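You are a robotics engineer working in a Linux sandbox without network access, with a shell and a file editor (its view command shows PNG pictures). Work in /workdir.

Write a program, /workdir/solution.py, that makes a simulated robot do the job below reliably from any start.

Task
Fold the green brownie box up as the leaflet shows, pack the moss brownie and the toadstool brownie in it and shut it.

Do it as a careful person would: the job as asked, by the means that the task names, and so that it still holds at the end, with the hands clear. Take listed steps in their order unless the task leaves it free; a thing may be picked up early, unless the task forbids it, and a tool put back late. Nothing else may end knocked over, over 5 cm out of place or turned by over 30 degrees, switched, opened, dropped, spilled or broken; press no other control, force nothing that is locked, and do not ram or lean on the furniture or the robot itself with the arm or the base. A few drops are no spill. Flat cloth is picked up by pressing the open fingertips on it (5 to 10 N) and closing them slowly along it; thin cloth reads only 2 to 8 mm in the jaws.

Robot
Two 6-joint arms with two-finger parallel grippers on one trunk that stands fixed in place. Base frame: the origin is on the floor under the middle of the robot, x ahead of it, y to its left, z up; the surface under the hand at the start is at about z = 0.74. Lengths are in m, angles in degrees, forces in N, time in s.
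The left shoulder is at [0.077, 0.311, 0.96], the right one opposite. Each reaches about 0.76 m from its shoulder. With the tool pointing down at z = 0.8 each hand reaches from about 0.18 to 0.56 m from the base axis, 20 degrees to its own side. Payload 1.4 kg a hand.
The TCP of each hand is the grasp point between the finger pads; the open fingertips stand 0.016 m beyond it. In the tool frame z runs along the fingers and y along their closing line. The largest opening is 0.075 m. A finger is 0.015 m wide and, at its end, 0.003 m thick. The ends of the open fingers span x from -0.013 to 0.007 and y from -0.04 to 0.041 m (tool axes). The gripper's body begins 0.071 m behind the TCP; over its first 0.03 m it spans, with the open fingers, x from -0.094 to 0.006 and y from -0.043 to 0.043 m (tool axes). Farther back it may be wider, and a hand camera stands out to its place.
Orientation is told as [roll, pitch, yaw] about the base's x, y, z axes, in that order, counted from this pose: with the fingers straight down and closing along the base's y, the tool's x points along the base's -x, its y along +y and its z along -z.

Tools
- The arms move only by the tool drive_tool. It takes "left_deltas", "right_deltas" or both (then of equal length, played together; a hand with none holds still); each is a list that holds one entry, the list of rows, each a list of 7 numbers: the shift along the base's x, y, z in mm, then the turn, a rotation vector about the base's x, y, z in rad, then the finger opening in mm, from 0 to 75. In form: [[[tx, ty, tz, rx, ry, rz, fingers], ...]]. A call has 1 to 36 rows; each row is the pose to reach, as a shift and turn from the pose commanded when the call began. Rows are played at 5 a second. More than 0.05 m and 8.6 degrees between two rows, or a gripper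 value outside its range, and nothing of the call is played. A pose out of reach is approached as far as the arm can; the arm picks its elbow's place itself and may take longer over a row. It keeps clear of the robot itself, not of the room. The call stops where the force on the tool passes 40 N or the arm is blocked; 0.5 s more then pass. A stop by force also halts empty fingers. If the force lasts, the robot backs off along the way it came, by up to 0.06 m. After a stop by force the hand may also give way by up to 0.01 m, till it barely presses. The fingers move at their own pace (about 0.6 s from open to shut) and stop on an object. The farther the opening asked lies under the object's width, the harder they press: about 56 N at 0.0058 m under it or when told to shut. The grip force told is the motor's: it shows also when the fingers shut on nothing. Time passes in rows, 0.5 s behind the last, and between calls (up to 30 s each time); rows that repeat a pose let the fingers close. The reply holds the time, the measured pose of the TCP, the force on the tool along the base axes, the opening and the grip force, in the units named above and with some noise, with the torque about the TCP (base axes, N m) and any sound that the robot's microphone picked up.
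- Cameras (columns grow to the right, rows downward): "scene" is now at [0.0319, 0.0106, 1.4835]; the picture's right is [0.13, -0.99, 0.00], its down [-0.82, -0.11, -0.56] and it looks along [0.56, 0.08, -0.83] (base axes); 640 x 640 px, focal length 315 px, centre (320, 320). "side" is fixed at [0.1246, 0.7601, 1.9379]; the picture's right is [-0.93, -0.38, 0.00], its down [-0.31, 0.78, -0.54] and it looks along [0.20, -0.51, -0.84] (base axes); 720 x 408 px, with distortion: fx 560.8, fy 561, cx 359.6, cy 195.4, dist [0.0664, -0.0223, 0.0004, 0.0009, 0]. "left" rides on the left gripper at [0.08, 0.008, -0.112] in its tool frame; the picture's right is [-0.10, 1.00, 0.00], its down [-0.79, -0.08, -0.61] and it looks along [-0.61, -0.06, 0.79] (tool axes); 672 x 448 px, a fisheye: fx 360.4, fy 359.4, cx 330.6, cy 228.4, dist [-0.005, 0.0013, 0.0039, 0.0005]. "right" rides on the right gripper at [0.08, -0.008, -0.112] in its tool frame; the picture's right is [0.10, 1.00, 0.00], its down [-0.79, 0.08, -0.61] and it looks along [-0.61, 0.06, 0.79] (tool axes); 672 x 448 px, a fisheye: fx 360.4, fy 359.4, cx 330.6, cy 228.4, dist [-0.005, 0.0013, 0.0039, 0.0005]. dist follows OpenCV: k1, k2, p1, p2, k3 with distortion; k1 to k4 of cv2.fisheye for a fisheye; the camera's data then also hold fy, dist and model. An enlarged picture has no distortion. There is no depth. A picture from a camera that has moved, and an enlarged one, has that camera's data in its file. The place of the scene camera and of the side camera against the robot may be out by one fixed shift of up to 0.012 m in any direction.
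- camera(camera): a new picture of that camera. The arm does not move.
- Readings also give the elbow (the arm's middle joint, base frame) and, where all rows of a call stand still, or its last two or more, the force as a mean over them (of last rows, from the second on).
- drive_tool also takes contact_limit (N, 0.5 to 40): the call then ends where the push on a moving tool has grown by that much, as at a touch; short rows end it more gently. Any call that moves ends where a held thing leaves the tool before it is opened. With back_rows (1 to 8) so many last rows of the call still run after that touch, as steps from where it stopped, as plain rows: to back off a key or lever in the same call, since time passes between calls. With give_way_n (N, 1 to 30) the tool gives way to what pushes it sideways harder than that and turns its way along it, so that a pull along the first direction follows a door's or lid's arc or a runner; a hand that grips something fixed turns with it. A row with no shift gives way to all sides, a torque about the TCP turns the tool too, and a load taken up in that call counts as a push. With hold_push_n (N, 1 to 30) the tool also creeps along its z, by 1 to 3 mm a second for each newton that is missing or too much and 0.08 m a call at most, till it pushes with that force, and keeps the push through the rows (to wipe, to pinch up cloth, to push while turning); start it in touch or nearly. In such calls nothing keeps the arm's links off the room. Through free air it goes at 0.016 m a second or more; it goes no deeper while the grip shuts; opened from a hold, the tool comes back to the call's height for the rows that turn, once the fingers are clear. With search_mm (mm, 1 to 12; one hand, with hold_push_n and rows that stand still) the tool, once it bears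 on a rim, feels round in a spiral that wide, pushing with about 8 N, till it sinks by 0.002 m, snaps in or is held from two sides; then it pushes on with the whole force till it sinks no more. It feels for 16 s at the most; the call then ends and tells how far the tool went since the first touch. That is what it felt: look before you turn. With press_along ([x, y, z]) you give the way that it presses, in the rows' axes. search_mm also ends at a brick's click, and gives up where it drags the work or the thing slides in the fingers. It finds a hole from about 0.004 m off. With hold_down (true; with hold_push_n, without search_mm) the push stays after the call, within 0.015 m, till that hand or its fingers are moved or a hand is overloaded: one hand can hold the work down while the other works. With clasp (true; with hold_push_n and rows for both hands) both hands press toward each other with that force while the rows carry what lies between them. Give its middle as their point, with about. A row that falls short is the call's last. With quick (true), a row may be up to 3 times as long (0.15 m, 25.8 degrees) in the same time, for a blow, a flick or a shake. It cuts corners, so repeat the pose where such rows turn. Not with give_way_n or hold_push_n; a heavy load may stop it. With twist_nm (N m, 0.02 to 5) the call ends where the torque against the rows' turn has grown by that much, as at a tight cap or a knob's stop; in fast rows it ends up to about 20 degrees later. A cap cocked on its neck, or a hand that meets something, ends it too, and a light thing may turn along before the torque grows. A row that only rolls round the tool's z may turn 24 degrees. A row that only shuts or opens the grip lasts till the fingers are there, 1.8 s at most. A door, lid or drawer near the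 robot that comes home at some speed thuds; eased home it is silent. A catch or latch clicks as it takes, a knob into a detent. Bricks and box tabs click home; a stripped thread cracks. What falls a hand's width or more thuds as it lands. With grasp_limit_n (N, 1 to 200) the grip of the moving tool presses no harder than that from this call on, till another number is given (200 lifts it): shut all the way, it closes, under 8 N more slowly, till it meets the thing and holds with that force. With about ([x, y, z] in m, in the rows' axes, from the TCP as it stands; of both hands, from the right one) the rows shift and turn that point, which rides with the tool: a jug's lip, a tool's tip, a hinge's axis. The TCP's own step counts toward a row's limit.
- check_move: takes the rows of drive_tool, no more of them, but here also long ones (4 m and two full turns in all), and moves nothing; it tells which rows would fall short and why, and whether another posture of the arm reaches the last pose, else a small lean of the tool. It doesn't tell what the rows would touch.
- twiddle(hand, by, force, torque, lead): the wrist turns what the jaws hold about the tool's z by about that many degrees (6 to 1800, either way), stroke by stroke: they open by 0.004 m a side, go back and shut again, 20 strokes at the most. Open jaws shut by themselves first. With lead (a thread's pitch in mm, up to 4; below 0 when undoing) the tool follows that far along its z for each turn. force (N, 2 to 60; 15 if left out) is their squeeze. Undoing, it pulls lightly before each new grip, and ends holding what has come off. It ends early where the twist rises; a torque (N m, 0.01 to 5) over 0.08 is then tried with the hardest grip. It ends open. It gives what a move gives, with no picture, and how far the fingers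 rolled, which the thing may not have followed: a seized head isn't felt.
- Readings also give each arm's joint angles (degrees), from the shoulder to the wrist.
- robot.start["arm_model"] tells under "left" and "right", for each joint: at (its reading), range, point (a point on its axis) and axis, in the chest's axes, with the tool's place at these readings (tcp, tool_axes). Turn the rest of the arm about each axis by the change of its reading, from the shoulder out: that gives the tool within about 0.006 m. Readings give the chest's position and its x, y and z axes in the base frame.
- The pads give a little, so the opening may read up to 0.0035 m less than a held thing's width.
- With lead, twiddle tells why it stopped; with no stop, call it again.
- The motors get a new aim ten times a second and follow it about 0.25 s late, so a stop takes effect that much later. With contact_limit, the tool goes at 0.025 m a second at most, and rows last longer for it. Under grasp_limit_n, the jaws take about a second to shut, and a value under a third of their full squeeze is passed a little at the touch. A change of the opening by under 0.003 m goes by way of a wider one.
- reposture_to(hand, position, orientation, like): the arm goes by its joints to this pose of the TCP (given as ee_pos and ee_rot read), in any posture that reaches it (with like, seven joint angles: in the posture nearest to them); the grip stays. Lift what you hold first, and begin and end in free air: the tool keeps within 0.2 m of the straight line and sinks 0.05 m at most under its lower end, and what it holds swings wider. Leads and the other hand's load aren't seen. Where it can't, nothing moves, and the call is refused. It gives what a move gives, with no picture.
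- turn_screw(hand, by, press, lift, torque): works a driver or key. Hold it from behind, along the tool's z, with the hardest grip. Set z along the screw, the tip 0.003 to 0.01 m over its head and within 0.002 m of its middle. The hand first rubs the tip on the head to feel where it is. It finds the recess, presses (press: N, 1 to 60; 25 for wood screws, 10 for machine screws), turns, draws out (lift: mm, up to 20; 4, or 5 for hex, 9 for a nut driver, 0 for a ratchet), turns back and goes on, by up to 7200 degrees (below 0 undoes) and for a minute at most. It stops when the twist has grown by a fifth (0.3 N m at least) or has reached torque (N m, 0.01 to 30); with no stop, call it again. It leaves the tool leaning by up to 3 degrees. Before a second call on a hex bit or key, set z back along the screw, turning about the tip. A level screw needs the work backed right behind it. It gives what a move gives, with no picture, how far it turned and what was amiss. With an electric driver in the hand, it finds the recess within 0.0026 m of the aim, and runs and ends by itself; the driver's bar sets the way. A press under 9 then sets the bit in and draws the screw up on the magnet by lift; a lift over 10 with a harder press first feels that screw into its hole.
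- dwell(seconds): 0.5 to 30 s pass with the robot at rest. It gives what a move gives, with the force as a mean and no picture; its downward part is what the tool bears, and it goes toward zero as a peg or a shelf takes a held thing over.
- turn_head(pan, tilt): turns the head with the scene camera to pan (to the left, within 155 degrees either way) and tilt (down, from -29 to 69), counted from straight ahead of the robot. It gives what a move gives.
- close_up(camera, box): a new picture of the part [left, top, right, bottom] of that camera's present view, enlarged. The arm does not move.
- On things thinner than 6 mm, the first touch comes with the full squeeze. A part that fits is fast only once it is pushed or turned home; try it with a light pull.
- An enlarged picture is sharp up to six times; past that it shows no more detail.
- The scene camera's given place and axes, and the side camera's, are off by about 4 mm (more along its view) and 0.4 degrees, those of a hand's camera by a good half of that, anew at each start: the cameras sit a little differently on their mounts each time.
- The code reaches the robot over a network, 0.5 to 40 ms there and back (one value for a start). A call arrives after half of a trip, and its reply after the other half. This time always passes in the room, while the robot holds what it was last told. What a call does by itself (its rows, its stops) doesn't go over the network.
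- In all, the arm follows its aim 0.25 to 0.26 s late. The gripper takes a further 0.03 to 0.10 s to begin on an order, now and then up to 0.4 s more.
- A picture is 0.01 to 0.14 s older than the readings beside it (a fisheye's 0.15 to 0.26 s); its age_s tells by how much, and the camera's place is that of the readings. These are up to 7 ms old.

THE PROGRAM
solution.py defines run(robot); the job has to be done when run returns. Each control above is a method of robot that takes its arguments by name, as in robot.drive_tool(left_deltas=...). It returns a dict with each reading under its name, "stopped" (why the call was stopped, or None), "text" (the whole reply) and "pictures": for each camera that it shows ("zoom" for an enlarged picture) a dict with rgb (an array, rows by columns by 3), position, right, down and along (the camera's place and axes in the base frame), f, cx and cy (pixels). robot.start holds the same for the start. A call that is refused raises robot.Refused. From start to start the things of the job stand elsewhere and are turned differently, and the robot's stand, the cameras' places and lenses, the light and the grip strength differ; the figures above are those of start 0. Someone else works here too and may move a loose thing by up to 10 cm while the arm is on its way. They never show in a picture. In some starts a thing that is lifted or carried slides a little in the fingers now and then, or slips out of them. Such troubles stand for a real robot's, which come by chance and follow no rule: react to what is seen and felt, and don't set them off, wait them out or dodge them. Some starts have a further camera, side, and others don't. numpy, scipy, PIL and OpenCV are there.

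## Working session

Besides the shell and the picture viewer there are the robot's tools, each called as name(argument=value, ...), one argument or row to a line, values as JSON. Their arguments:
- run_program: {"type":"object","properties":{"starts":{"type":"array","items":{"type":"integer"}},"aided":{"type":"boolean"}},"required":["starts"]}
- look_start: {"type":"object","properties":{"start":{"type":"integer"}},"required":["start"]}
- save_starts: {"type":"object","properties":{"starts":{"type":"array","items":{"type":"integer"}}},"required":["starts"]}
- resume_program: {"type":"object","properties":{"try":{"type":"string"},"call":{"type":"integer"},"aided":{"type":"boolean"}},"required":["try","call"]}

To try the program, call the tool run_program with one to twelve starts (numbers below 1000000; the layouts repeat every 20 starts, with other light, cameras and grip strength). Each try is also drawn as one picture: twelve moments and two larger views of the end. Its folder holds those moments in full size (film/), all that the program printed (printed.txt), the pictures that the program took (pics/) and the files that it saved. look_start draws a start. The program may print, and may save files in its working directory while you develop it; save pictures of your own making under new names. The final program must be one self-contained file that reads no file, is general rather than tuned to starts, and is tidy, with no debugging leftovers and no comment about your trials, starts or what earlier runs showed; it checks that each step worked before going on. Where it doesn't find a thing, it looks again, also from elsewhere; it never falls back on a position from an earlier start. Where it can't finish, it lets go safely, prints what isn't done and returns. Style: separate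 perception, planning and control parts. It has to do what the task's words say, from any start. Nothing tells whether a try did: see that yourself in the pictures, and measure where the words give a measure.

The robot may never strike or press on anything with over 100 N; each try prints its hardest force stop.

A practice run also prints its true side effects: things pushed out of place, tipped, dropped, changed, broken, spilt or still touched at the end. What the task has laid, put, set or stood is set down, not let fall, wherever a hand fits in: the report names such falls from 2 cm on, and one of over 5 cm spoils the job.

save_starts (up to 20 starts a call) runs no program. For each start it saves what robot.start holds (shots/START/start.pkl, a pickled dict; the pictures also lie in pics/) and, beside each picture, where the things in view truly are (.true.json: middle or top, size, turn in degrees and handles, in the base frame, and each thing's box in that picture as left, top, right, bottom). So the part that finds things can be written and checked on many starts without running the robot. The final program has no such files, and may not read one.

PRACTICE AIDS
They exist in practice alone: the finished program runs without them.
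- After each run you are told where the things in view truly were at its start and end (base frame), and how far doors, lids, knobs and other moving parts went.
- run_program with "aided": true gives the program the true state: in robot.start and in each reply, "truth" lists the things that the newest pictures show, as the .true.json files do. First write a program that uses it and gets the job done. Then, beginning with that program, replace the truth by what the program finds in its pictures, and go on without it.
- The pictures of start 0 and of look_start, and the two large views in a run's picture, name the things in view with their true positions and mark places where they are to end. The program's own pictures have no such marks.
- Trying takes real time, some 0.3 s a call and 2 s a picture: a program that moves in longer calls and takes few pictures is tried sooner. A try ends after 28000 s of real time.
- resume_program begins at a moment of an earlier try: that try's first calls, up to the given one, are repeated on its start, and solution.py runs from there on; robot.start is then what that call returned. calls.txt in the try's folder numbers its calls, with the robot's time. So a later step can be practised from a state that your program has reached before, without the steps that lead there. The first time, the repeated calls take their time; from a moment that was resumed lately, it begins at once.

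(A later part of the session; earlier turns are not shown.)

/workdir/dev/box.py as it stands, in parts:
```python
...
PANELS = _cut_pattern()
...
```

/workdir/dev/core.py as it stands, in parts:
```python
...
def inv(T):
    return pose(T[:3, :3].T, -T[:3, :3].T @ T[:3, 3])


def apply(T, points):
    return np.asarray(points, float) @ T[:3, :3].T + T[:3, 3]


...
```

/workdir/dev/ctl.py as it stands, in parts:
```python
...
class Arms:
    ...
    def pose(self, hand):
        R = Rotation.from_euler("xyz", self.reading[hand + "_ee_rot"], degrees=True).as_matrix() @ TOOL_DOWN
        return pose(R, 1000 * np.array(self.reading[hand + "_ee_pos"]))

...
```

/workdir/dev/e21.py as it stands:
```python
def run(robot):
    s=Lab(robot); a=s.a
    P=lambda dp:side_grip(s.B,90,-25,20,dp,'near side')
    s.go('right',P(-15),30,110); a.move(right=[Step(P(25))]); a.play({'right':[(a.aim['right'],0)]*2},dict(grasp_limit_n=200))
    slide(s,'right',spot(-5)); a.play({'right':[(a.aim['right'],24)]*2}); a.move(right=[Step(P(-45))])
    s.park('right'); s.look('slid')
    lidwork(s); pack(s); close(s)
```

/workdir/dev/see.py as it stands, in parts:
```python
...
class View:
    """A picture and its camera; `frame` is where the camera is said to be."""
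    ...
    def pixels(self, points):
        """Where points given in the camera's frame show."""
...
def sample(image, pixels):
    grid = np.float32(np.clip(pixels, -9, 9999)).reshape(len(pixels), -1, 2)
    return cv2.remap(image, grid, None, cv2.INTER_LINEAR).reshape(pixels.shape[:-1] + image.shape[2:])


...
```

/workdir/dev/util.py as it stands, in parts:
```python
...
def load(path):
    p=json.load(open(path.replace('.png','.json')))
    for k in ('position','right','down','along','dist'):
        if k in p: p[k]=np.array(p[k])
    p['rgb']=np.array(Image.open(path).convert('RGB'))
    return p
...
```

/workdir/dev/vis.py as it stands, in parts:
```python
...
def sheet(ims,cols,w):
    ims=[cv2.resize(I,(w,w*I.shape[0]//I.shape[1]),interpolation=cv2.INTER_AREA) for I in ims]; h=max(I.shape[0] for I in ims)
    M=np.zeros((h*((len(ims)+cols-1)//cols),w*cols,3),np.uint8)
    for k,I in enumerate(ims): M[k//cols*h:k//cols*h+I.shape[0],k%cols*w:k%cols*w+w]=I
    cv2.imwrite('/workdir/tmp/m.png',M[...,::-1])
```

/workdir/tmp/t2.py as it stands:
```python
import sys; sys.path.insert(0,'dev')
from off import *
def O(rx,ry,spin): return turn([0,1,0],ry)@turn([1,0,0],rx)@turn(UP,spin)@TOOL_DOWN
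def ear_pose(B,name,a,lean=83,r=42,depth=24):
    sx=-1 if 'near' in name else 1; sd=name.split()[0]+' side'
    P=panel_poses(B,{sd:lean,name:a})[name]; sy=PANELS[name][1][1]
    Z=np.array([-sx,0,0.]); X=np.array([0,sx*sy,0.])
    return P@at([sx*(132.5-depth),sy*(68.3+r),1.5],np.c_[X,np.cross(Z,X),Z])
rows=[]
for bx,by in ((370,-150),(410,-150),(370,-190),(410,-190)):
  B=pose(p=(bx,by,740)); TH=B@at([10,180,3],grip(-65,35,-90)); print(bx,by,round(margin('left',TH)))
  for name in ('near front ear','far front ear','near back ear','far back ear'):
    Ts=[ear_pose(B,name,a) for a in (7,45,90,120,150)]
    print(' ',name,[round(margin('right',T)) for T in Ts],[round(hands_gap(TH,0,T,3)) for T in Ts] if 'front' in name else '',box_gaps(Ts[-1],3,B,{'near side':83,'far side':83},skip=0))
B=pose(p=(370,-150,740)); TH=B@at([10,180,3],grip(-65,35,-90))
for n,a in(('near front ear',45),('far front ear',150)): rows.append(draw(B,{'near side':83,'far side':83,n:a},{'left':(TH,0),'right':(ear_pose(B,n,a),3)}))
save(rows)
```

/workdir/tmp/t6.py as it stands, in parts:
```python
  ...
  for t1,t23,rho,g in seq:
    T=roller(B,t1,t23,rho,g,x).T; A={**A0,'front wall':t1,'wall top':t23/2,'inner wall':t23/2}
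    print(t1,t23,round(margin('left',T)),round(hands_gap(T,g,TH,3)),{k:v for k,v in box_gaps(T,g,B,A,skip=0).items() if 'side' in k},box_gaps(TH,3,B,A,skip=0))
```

```bash
cd /workdir
cut -c1-170 runs/038_start13/printed.txt | tail -32; cut -c1-150 runs/046_start13/printed.txt | head -30; cat runs/038_start13/pics/010_zoom.json; python3 -c "
from PIL import Image; print(Image.open('runs/038_start13/pics/010_zoom.png').size)"
```

```text
59 flipped 50.0 box(382 -214 741)y-1t0 rs=9 L (1 -0 1) R (-0 -1 -2)
far side level (0.87 0.88 0.85 -0.48) 8 gap 68.0 16.4
77 flipped 50.4 box(381 -213 741)y-1t0 rs=9 L (-0 0 0) R (-1 -1 -2)
far side level (0.87 0.90 0.41 -0.89) 9 gap 70.4 18.8
96 flipped 50.4 box(377 -213 741)y-1t0 rs=9 L (0 -0 0) R (-0 0 -2)
far side level (0.85 0.86 0.84 0.03) 7 gap 67.6 17.7
113 flipped 59.6 box(377 -213 741)y-1t0 ls=11 rs=10 L (-0 0 -0) R (-0 -0 -3)
119 held box(382 -220 741)y-1t0 ls=11 rs=10 L (-5 7 18) R (0 1 3)
124 top box(383 -221 741)y-1t0 ls=137 lbe=-5 rs=10 lfe=-5 L (-4 7 20) R (5 -2 7)
130 waited 180 box(383 -221 741)y-1t0 ls=147 lbe=-28 rs=10 lfe=-28 L (-4 6 17) R (-1 -0 17)
133 back box(383 -222 741)y-1t0 rs=10 ls=88 lbe=-13 lfe=-13 L (-4 5 19) R (-0 0 -4)
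142 held box(383 -222 741)y-1t0 rs=10 ls=88 lbe=-13 lfe=-13 L (0 -0 2) R (0 -1 23)
147 top box(385 -222 741)y-1t0 rs=146 ls=88 rfe=-23 lbe=-13 rbe=-23 lfe=-13 L (-11 14 14) R (-0 -0 22)
153 waited 166 box(386 -223 741)y-1t0 rfe=-76 rs=160 ls=88 lbe=-13 rbe=-76 lfe=-13 L (-10 10 14) R (-0 -2 23)
156 back box(386 -223 741)y-1t0 ls=88 lbe=-13 rs=96 rfe=-43 rbe=-43 lfe=-13 L (1 2 -4) R (-0 -1 24)
163 held box(386 -226 742)y-1t0 lfe=-13 rfe=-43 rbe=-43 ls=88 rs=96 L (-3 2 22) R (4 -1 1)
171 near front ear gap 2.4 box(386 -226 744)y-1t2 rfe=149 rs=85 fw=2 lfe=-13 rbe=-43 ls=88 bw=-1 lbe=-13 L (-4 4 22) R (5 0 -1)
176 off 4 box(386 -226 742)y-1t0 rfe=86 rs=87 lfe=-13 ls=87 rbe=-43 lbe=-13 L (-4 4 22) R (-0 -2 -2)
184 far front ear gap 2.4 box(388 -226 743)y-1t1 lfe=148 ls=86 rfe=86 rs=87 lbe=-13 bw=-1 rbe=-43 L (-3 2 22) R (-6 -2 0)
189 off 8 box(388 -226 742)y-1t0 lfe=88 ls=88 rfe=86 rs=87 lbe=-13 rbe=-43 L (-2 3 22) R (0 -0 -2)
197 far back ear gap 2.4 box(388 -227 743)y-1t1 lbe=149 ls=87 fw=1 lfe=88 bw=-1 rs=87 rfe=86 rbe=-43 L (-3 4 22) R (8 -1 -0)
202 off 12 box(388 -227 742)y-1t0 lbe=89 ls=89 lfe=88 rfe=86 rs=87 rbe=-43 L (-2 2 22) R (0 -1 -3)
210 near back ear gap 2.4 box(386 -227 742)y-2t0 rbe=151 rs=86 rfe=86 lbe=89 ls=88 lfe=88 L (-4 4 22) R (5 4 -1)
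215 off 20 box(386 -227 742)y-2t0 rbe=90 lbe=89 rs=88 lfe=88 rfe=86 ls=88 L (-4 2 23) R (-0 0 -2)
226 down box(390 -225 742)y-2t0 rs=89 rbe=90 iw=4 wt=4 rfe=86 fw=8 lbe=89 ls=88 lfe=88 L (-5 4 3) R (2 -2 12)
229 up box(393 -228 741)y-4t0 iw=6 rs=89 rbe=90 wt=7 fw=89 rfe=90 lfe=90 lbe=89 ls=88 L (-7 8 2) R (1 -1 9)
232 rolled box(393 -228 742)y-4t0 fw=90 iw=61 wt=94 lfe=90 rs=90 rbe=90 rfe=90 ls=90 lbe=89 L (-7 10 4) R (1 0 9)
234 upright gap 22.4 (14 57 32) [] box(393 -228 743)y-4t1 iw=67 fw=89 wt=95 lfe=90 rs=90 rbe=90 rfe=90 ls=90 lbe=89 L (-5 8 1) R (0 -0 11)
238 let go gap 22.4 (9 65 31) [] box(389 -220 742)y-4t0 iw=67 fw=89 wt=95 lfe=90 rfe=90 ls=90 rbe=90 rs=90 lbe=89 L (-5 8 2) R (-0 1 -4)
240 shut gap 21.6 (9 65 31) [] box(389 -220 742)y-4t0 iw=69 fw=89 wt=93 lfe=90 rfe=90 ls=90 rs=90 rbe=90 lbe=89 L (4 -3 1) R (-1 1 -3)
243 pressed gap 21.6 (7 65 27) [] box(389 -220 741)y-4t0 iw=70 fw=89 wt=93 lfe=90 rfe=90 ls=90 rs=90 rbe=90 lbe=89 L (2 -2 17) R (-1 -0 -4)
246 eased gap 39.6 (11 65 31) [] box(389 -219 741)y-4t0 iw=61 fw=89 wt=89 lfe=90 rfe=90 ls=90 rbe=90 rs=90 lbe=89 L (-0 -1 0) R (-1 0 -3)
2 resume box(379 -213 742)y-5t0 rlw=1 rbe=89 lbe=88 rs=90 L (6 -1 1) R (-3 2 -1)
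7 slid(-3 2 0) box(411 -113 744)y-5t2 rs=90 rbe=89 rfe=90 lbe=88 iw=97 wt=82 fw=90 ls=89 rlw=1 L (4 -1 1) R (-5 -4 5)
11 slid box(411 -113 741)y-5t0 rlw=1 rbe=89 L (4 -1 1) R (-0 -0 -3)
16 wall 8.8 box(409 -109 742)y-8t0 bw=0 l=-0 f=0 nw=1 fw=0 L (-1 1 2) R (0 -0 -3)
21 before far wing box(416 -92 793)y-33t46 bw=-1 l=-0 f=0 nw=1 fw=0 L (-7 2 7) R (-0 2 -3)
27 grasped 1.6 box(415 -91 793)y-33t46 bw=-1 l=-0 f=0 nw=1 fw=0 L (-10 1 6) R (-1 -2 3)
30 raised box(401 -106 742)y-34t0 bw=83 l=9 f=0 nw=1 fw=8 L (-6 6 8) R (-6 -4 -0)
35 157 box(403 -106 741)y-34t0 bw=60 l=10 f=-14 nw=1 fw=155 L (-6 5 8) R (4 3 1)
40 off box(403 -104 760)y-35t15 bw=40 l=4 f=-4 nw=1 fw=92 L (8 -6 3) R (-1 1 -4)
43 before near wing box(403 -104 760)y-35t15 bw=40 l=4 f=-4 nw=1 fw=92 L (7 -6 4) R (-3 -0 3)
49 grasped 2.0 box(403 -104 760)y-35t15 bw=40 l=4 f=-4 nw=-0 fw=92 L (6 -5 3) R (-4 1 2)
53 157 box(404 -105 760)y-35t15 bw=38 l=5 f=-14 nw=157 fw=92 L (-4 3 6) R (-0 -0 4)
58 off box(405 -106 761)y-35t16 bw=38 l=4 f=-2 nw=92 fw=92 L (-5 2 8) R (-2 2 -3)
61 turned box(414 -103 742)y-4t0 bw=37 l=4 f=-2 nw=92 fw=92 L (8 -6 3) R (-1 2 -3)
65 before flap box(415 -103 742)y-3t0 bw=37 l=4 f=-2 nw=92 fw=92 L (8 -5 4) R (-4 5 -2)
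71 grasped 2.0 box(415 -103 741)y-3t0 bw=36 l=4 f=-1 nw=92 fw=92 L (6 -4 2) R (1 -2 0)
75 folded box(412 -103 741)y-3t0 bw=36 l=7 f=96 nw=92 fw=92 L (4 -2 1) R (-5 -4 0)
80 off box(411 -104 741)y-3t0 bw=36 l=4 f=56 nw=92 fw=92 L (3 -1 2) R (-2 -0 -3)
moss brownie 18 gap 40.4
99 placed box(411 -105 741)y-3t0 bw=36 l=4 f=56 nw=92 fw=92 L (1 1 -3) R (0 -1 -3)
['(-23 4 73)', '(148 255 18)']
toadstool brownie 18 gap 40.4
114 placed box(410 -103 741)y-4t0 bw=36 l=4 f=56 nw=92 fw=92 L (-2 3 -5) R (0 -1 -1)
['(-24 17 13)', '(32 9 69)']
120 behind box(410 -102 741)y-4t0 bw=36 l=3 f=56 nw=92 fw=92 L (-6 2 4) R (-1 0 2)
122 push 60 8 box(411 -102 741)y-3t0 bw=62 l=4 f=56 nw=92 fw=92 L (-5 3 4) R (4 -4 -4)
124 push 80 18 box(411 -101 741)y-3t0 bw=84 l=6 f=56 nw=92 fw=92 L (-5 2 3) R (6 -5 -3)
126 push 90 30 box(415 -99 741)y0t0 bw=90 l=19 f=56 nw=92 fw=92 L (-5 4 5) R (6 -6 -2)
128 push 90 45 box(417 -99 741)y1t0 bw=90 l=38 f=56 nw=92 fw=92 L (-5 4 3) R (-1 -4 -1)
130 push 90 59 box(417 -99 741)y1t0 bw=90 l=59 f=55 nw=92 fw=92 L (-5 4 4) R (5 -4 1)
{"position": [0.1524, 0.6307, 1.6069], "right": [-0.9311, -0.3647, 0.0], "down": [-0.2886, 0.7368, -0.6114], "along": [0.223, -0.5693, -0.7913], "f": 1121.7, "cx": 353.0, "cy": 344.6, "age_s": 0.126}(720, 411)
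```

```bash
cd /workdir/dev; cat > t3.py <<'EOF'
from vis import *
ims=[]
for s in range(20):
    p=pickle.load(open(f'../shots/{s}/start.pkl','rb'))['pictures']['scene']; v=View(p,0)
    X,Y=np.meshgrid(np.arange(850,150,-3.),np.arange(550,-700,-3.),indexing='ij'); P=np.dstack([X,Y,0*X+745])
    I=sample(p['rgb'],v.pixels(apply(inv(v.frame),P))).astype(float); I=np.uint8(255*np.clip(I/np.percentile(I,99),0,1)**.8).copy()
    for B,c in ((pose(p=(415,-215,0)),(0,0,255)),(pose(p=(372,-215,0)),(255,0,255))):
        for n in PANELS:
            Q=apply(B,[(x,y,0) for x,y in PANELS[n][3]]); cv2.polylines(I,[np.int32(np.c_[(550-Q[:,1])/3,(850-Q[:,0])/3])],True,c,1) if n in('near side','far side','flap','inner wall') else 0
    cv2.putText(I,str(s),(4,22),0,.7,(255,0,0),2); ims.append(I)
sheet(ims,4,417)
EOF
python3 t3.py
```

```text
(no output)
```

View /workdir/tmp/m.png

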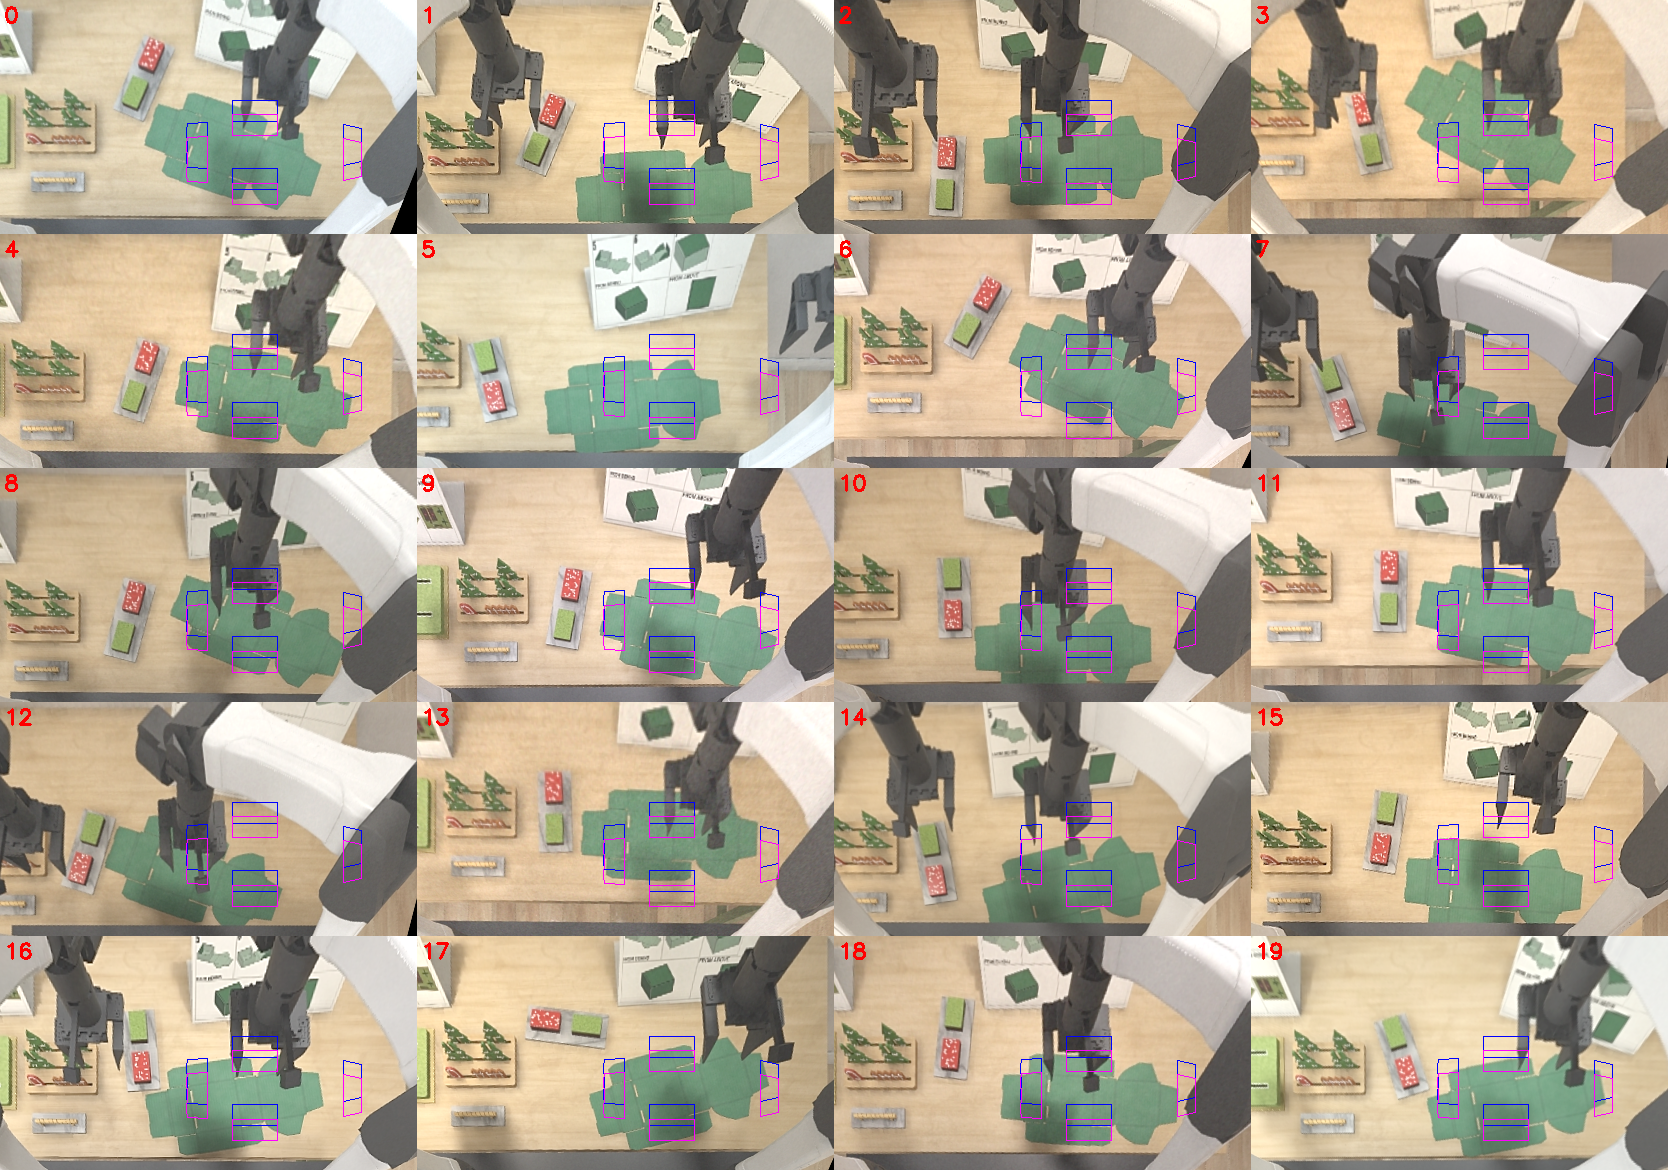

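```bash
cd /workdir; python3 - <<'EOF'
import json,glob,numpy as np
for s in range(20):
    T={}
    for f in glob.glob(f'shots/{s}/pics/*.true.json'):
        j=json.load(open(f)); j=j['things'] if isinstance(j,dict) else j
        for t in j: T[t['name']]=t
    L=[t for n,t in T.items() if 'leaflet' in n or 'guide' in n or 'sheet' in n or 'instr' in n]
    b=T.get('marble brownie board')
    print(s,[(t['name'],t['centre'],t.get('size'),t.get('yaw'),t.get('tilt')) for t in L if t['centre'][1]<.2], b and (b['centre'][:2],b['yaw']))
print(sorted(T))
EOF
cd dev; python3 - <<'EOF'
from vis import *
ims=[]
for s,c in ((1,'scene'),(1,'right'),(4,'right')):
    ims.append(pickle.load(open(f'../shots/{s}/start.pkl','rb'))['pictures'][c]['rgb'])
sheet(ims,3,560)
EOF
```

```text
0 [] None
1 [] ([0.458, 0.169], -113.0)
2 [] ([0.319, 0.205], -93.0)
3 [] ([0.444, 0.196], -79.0)
4 [] None
5 [] None
6 [] None
7 [] ([0.36, 0.294], 108.0)
8 [] None
9 [] None
10 [] None
11 [] None
12 [] ([0.408, 0.281], 73.0)
13 [] None
14 [] ([0.366, 0.247], 100.0)
15 [] None
16 [] ([0.517, 0.127], 95.0)
17 [] None
18 [] None
19 [] None
['cottage door', 'cottage fence', 'fir drying rack', 'forked fir half', 'green brownie box', 'green brownie box back wall', 'green brownie box front wall', 'green brownie box inside', 'green brownie box left side', 'green brownie box right back ear', 'green brownie box right side', 'marble wafer board', 'moss brownie', 'pointed fir half', 'toadstool brownie', 'wafer ridge roll']
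```

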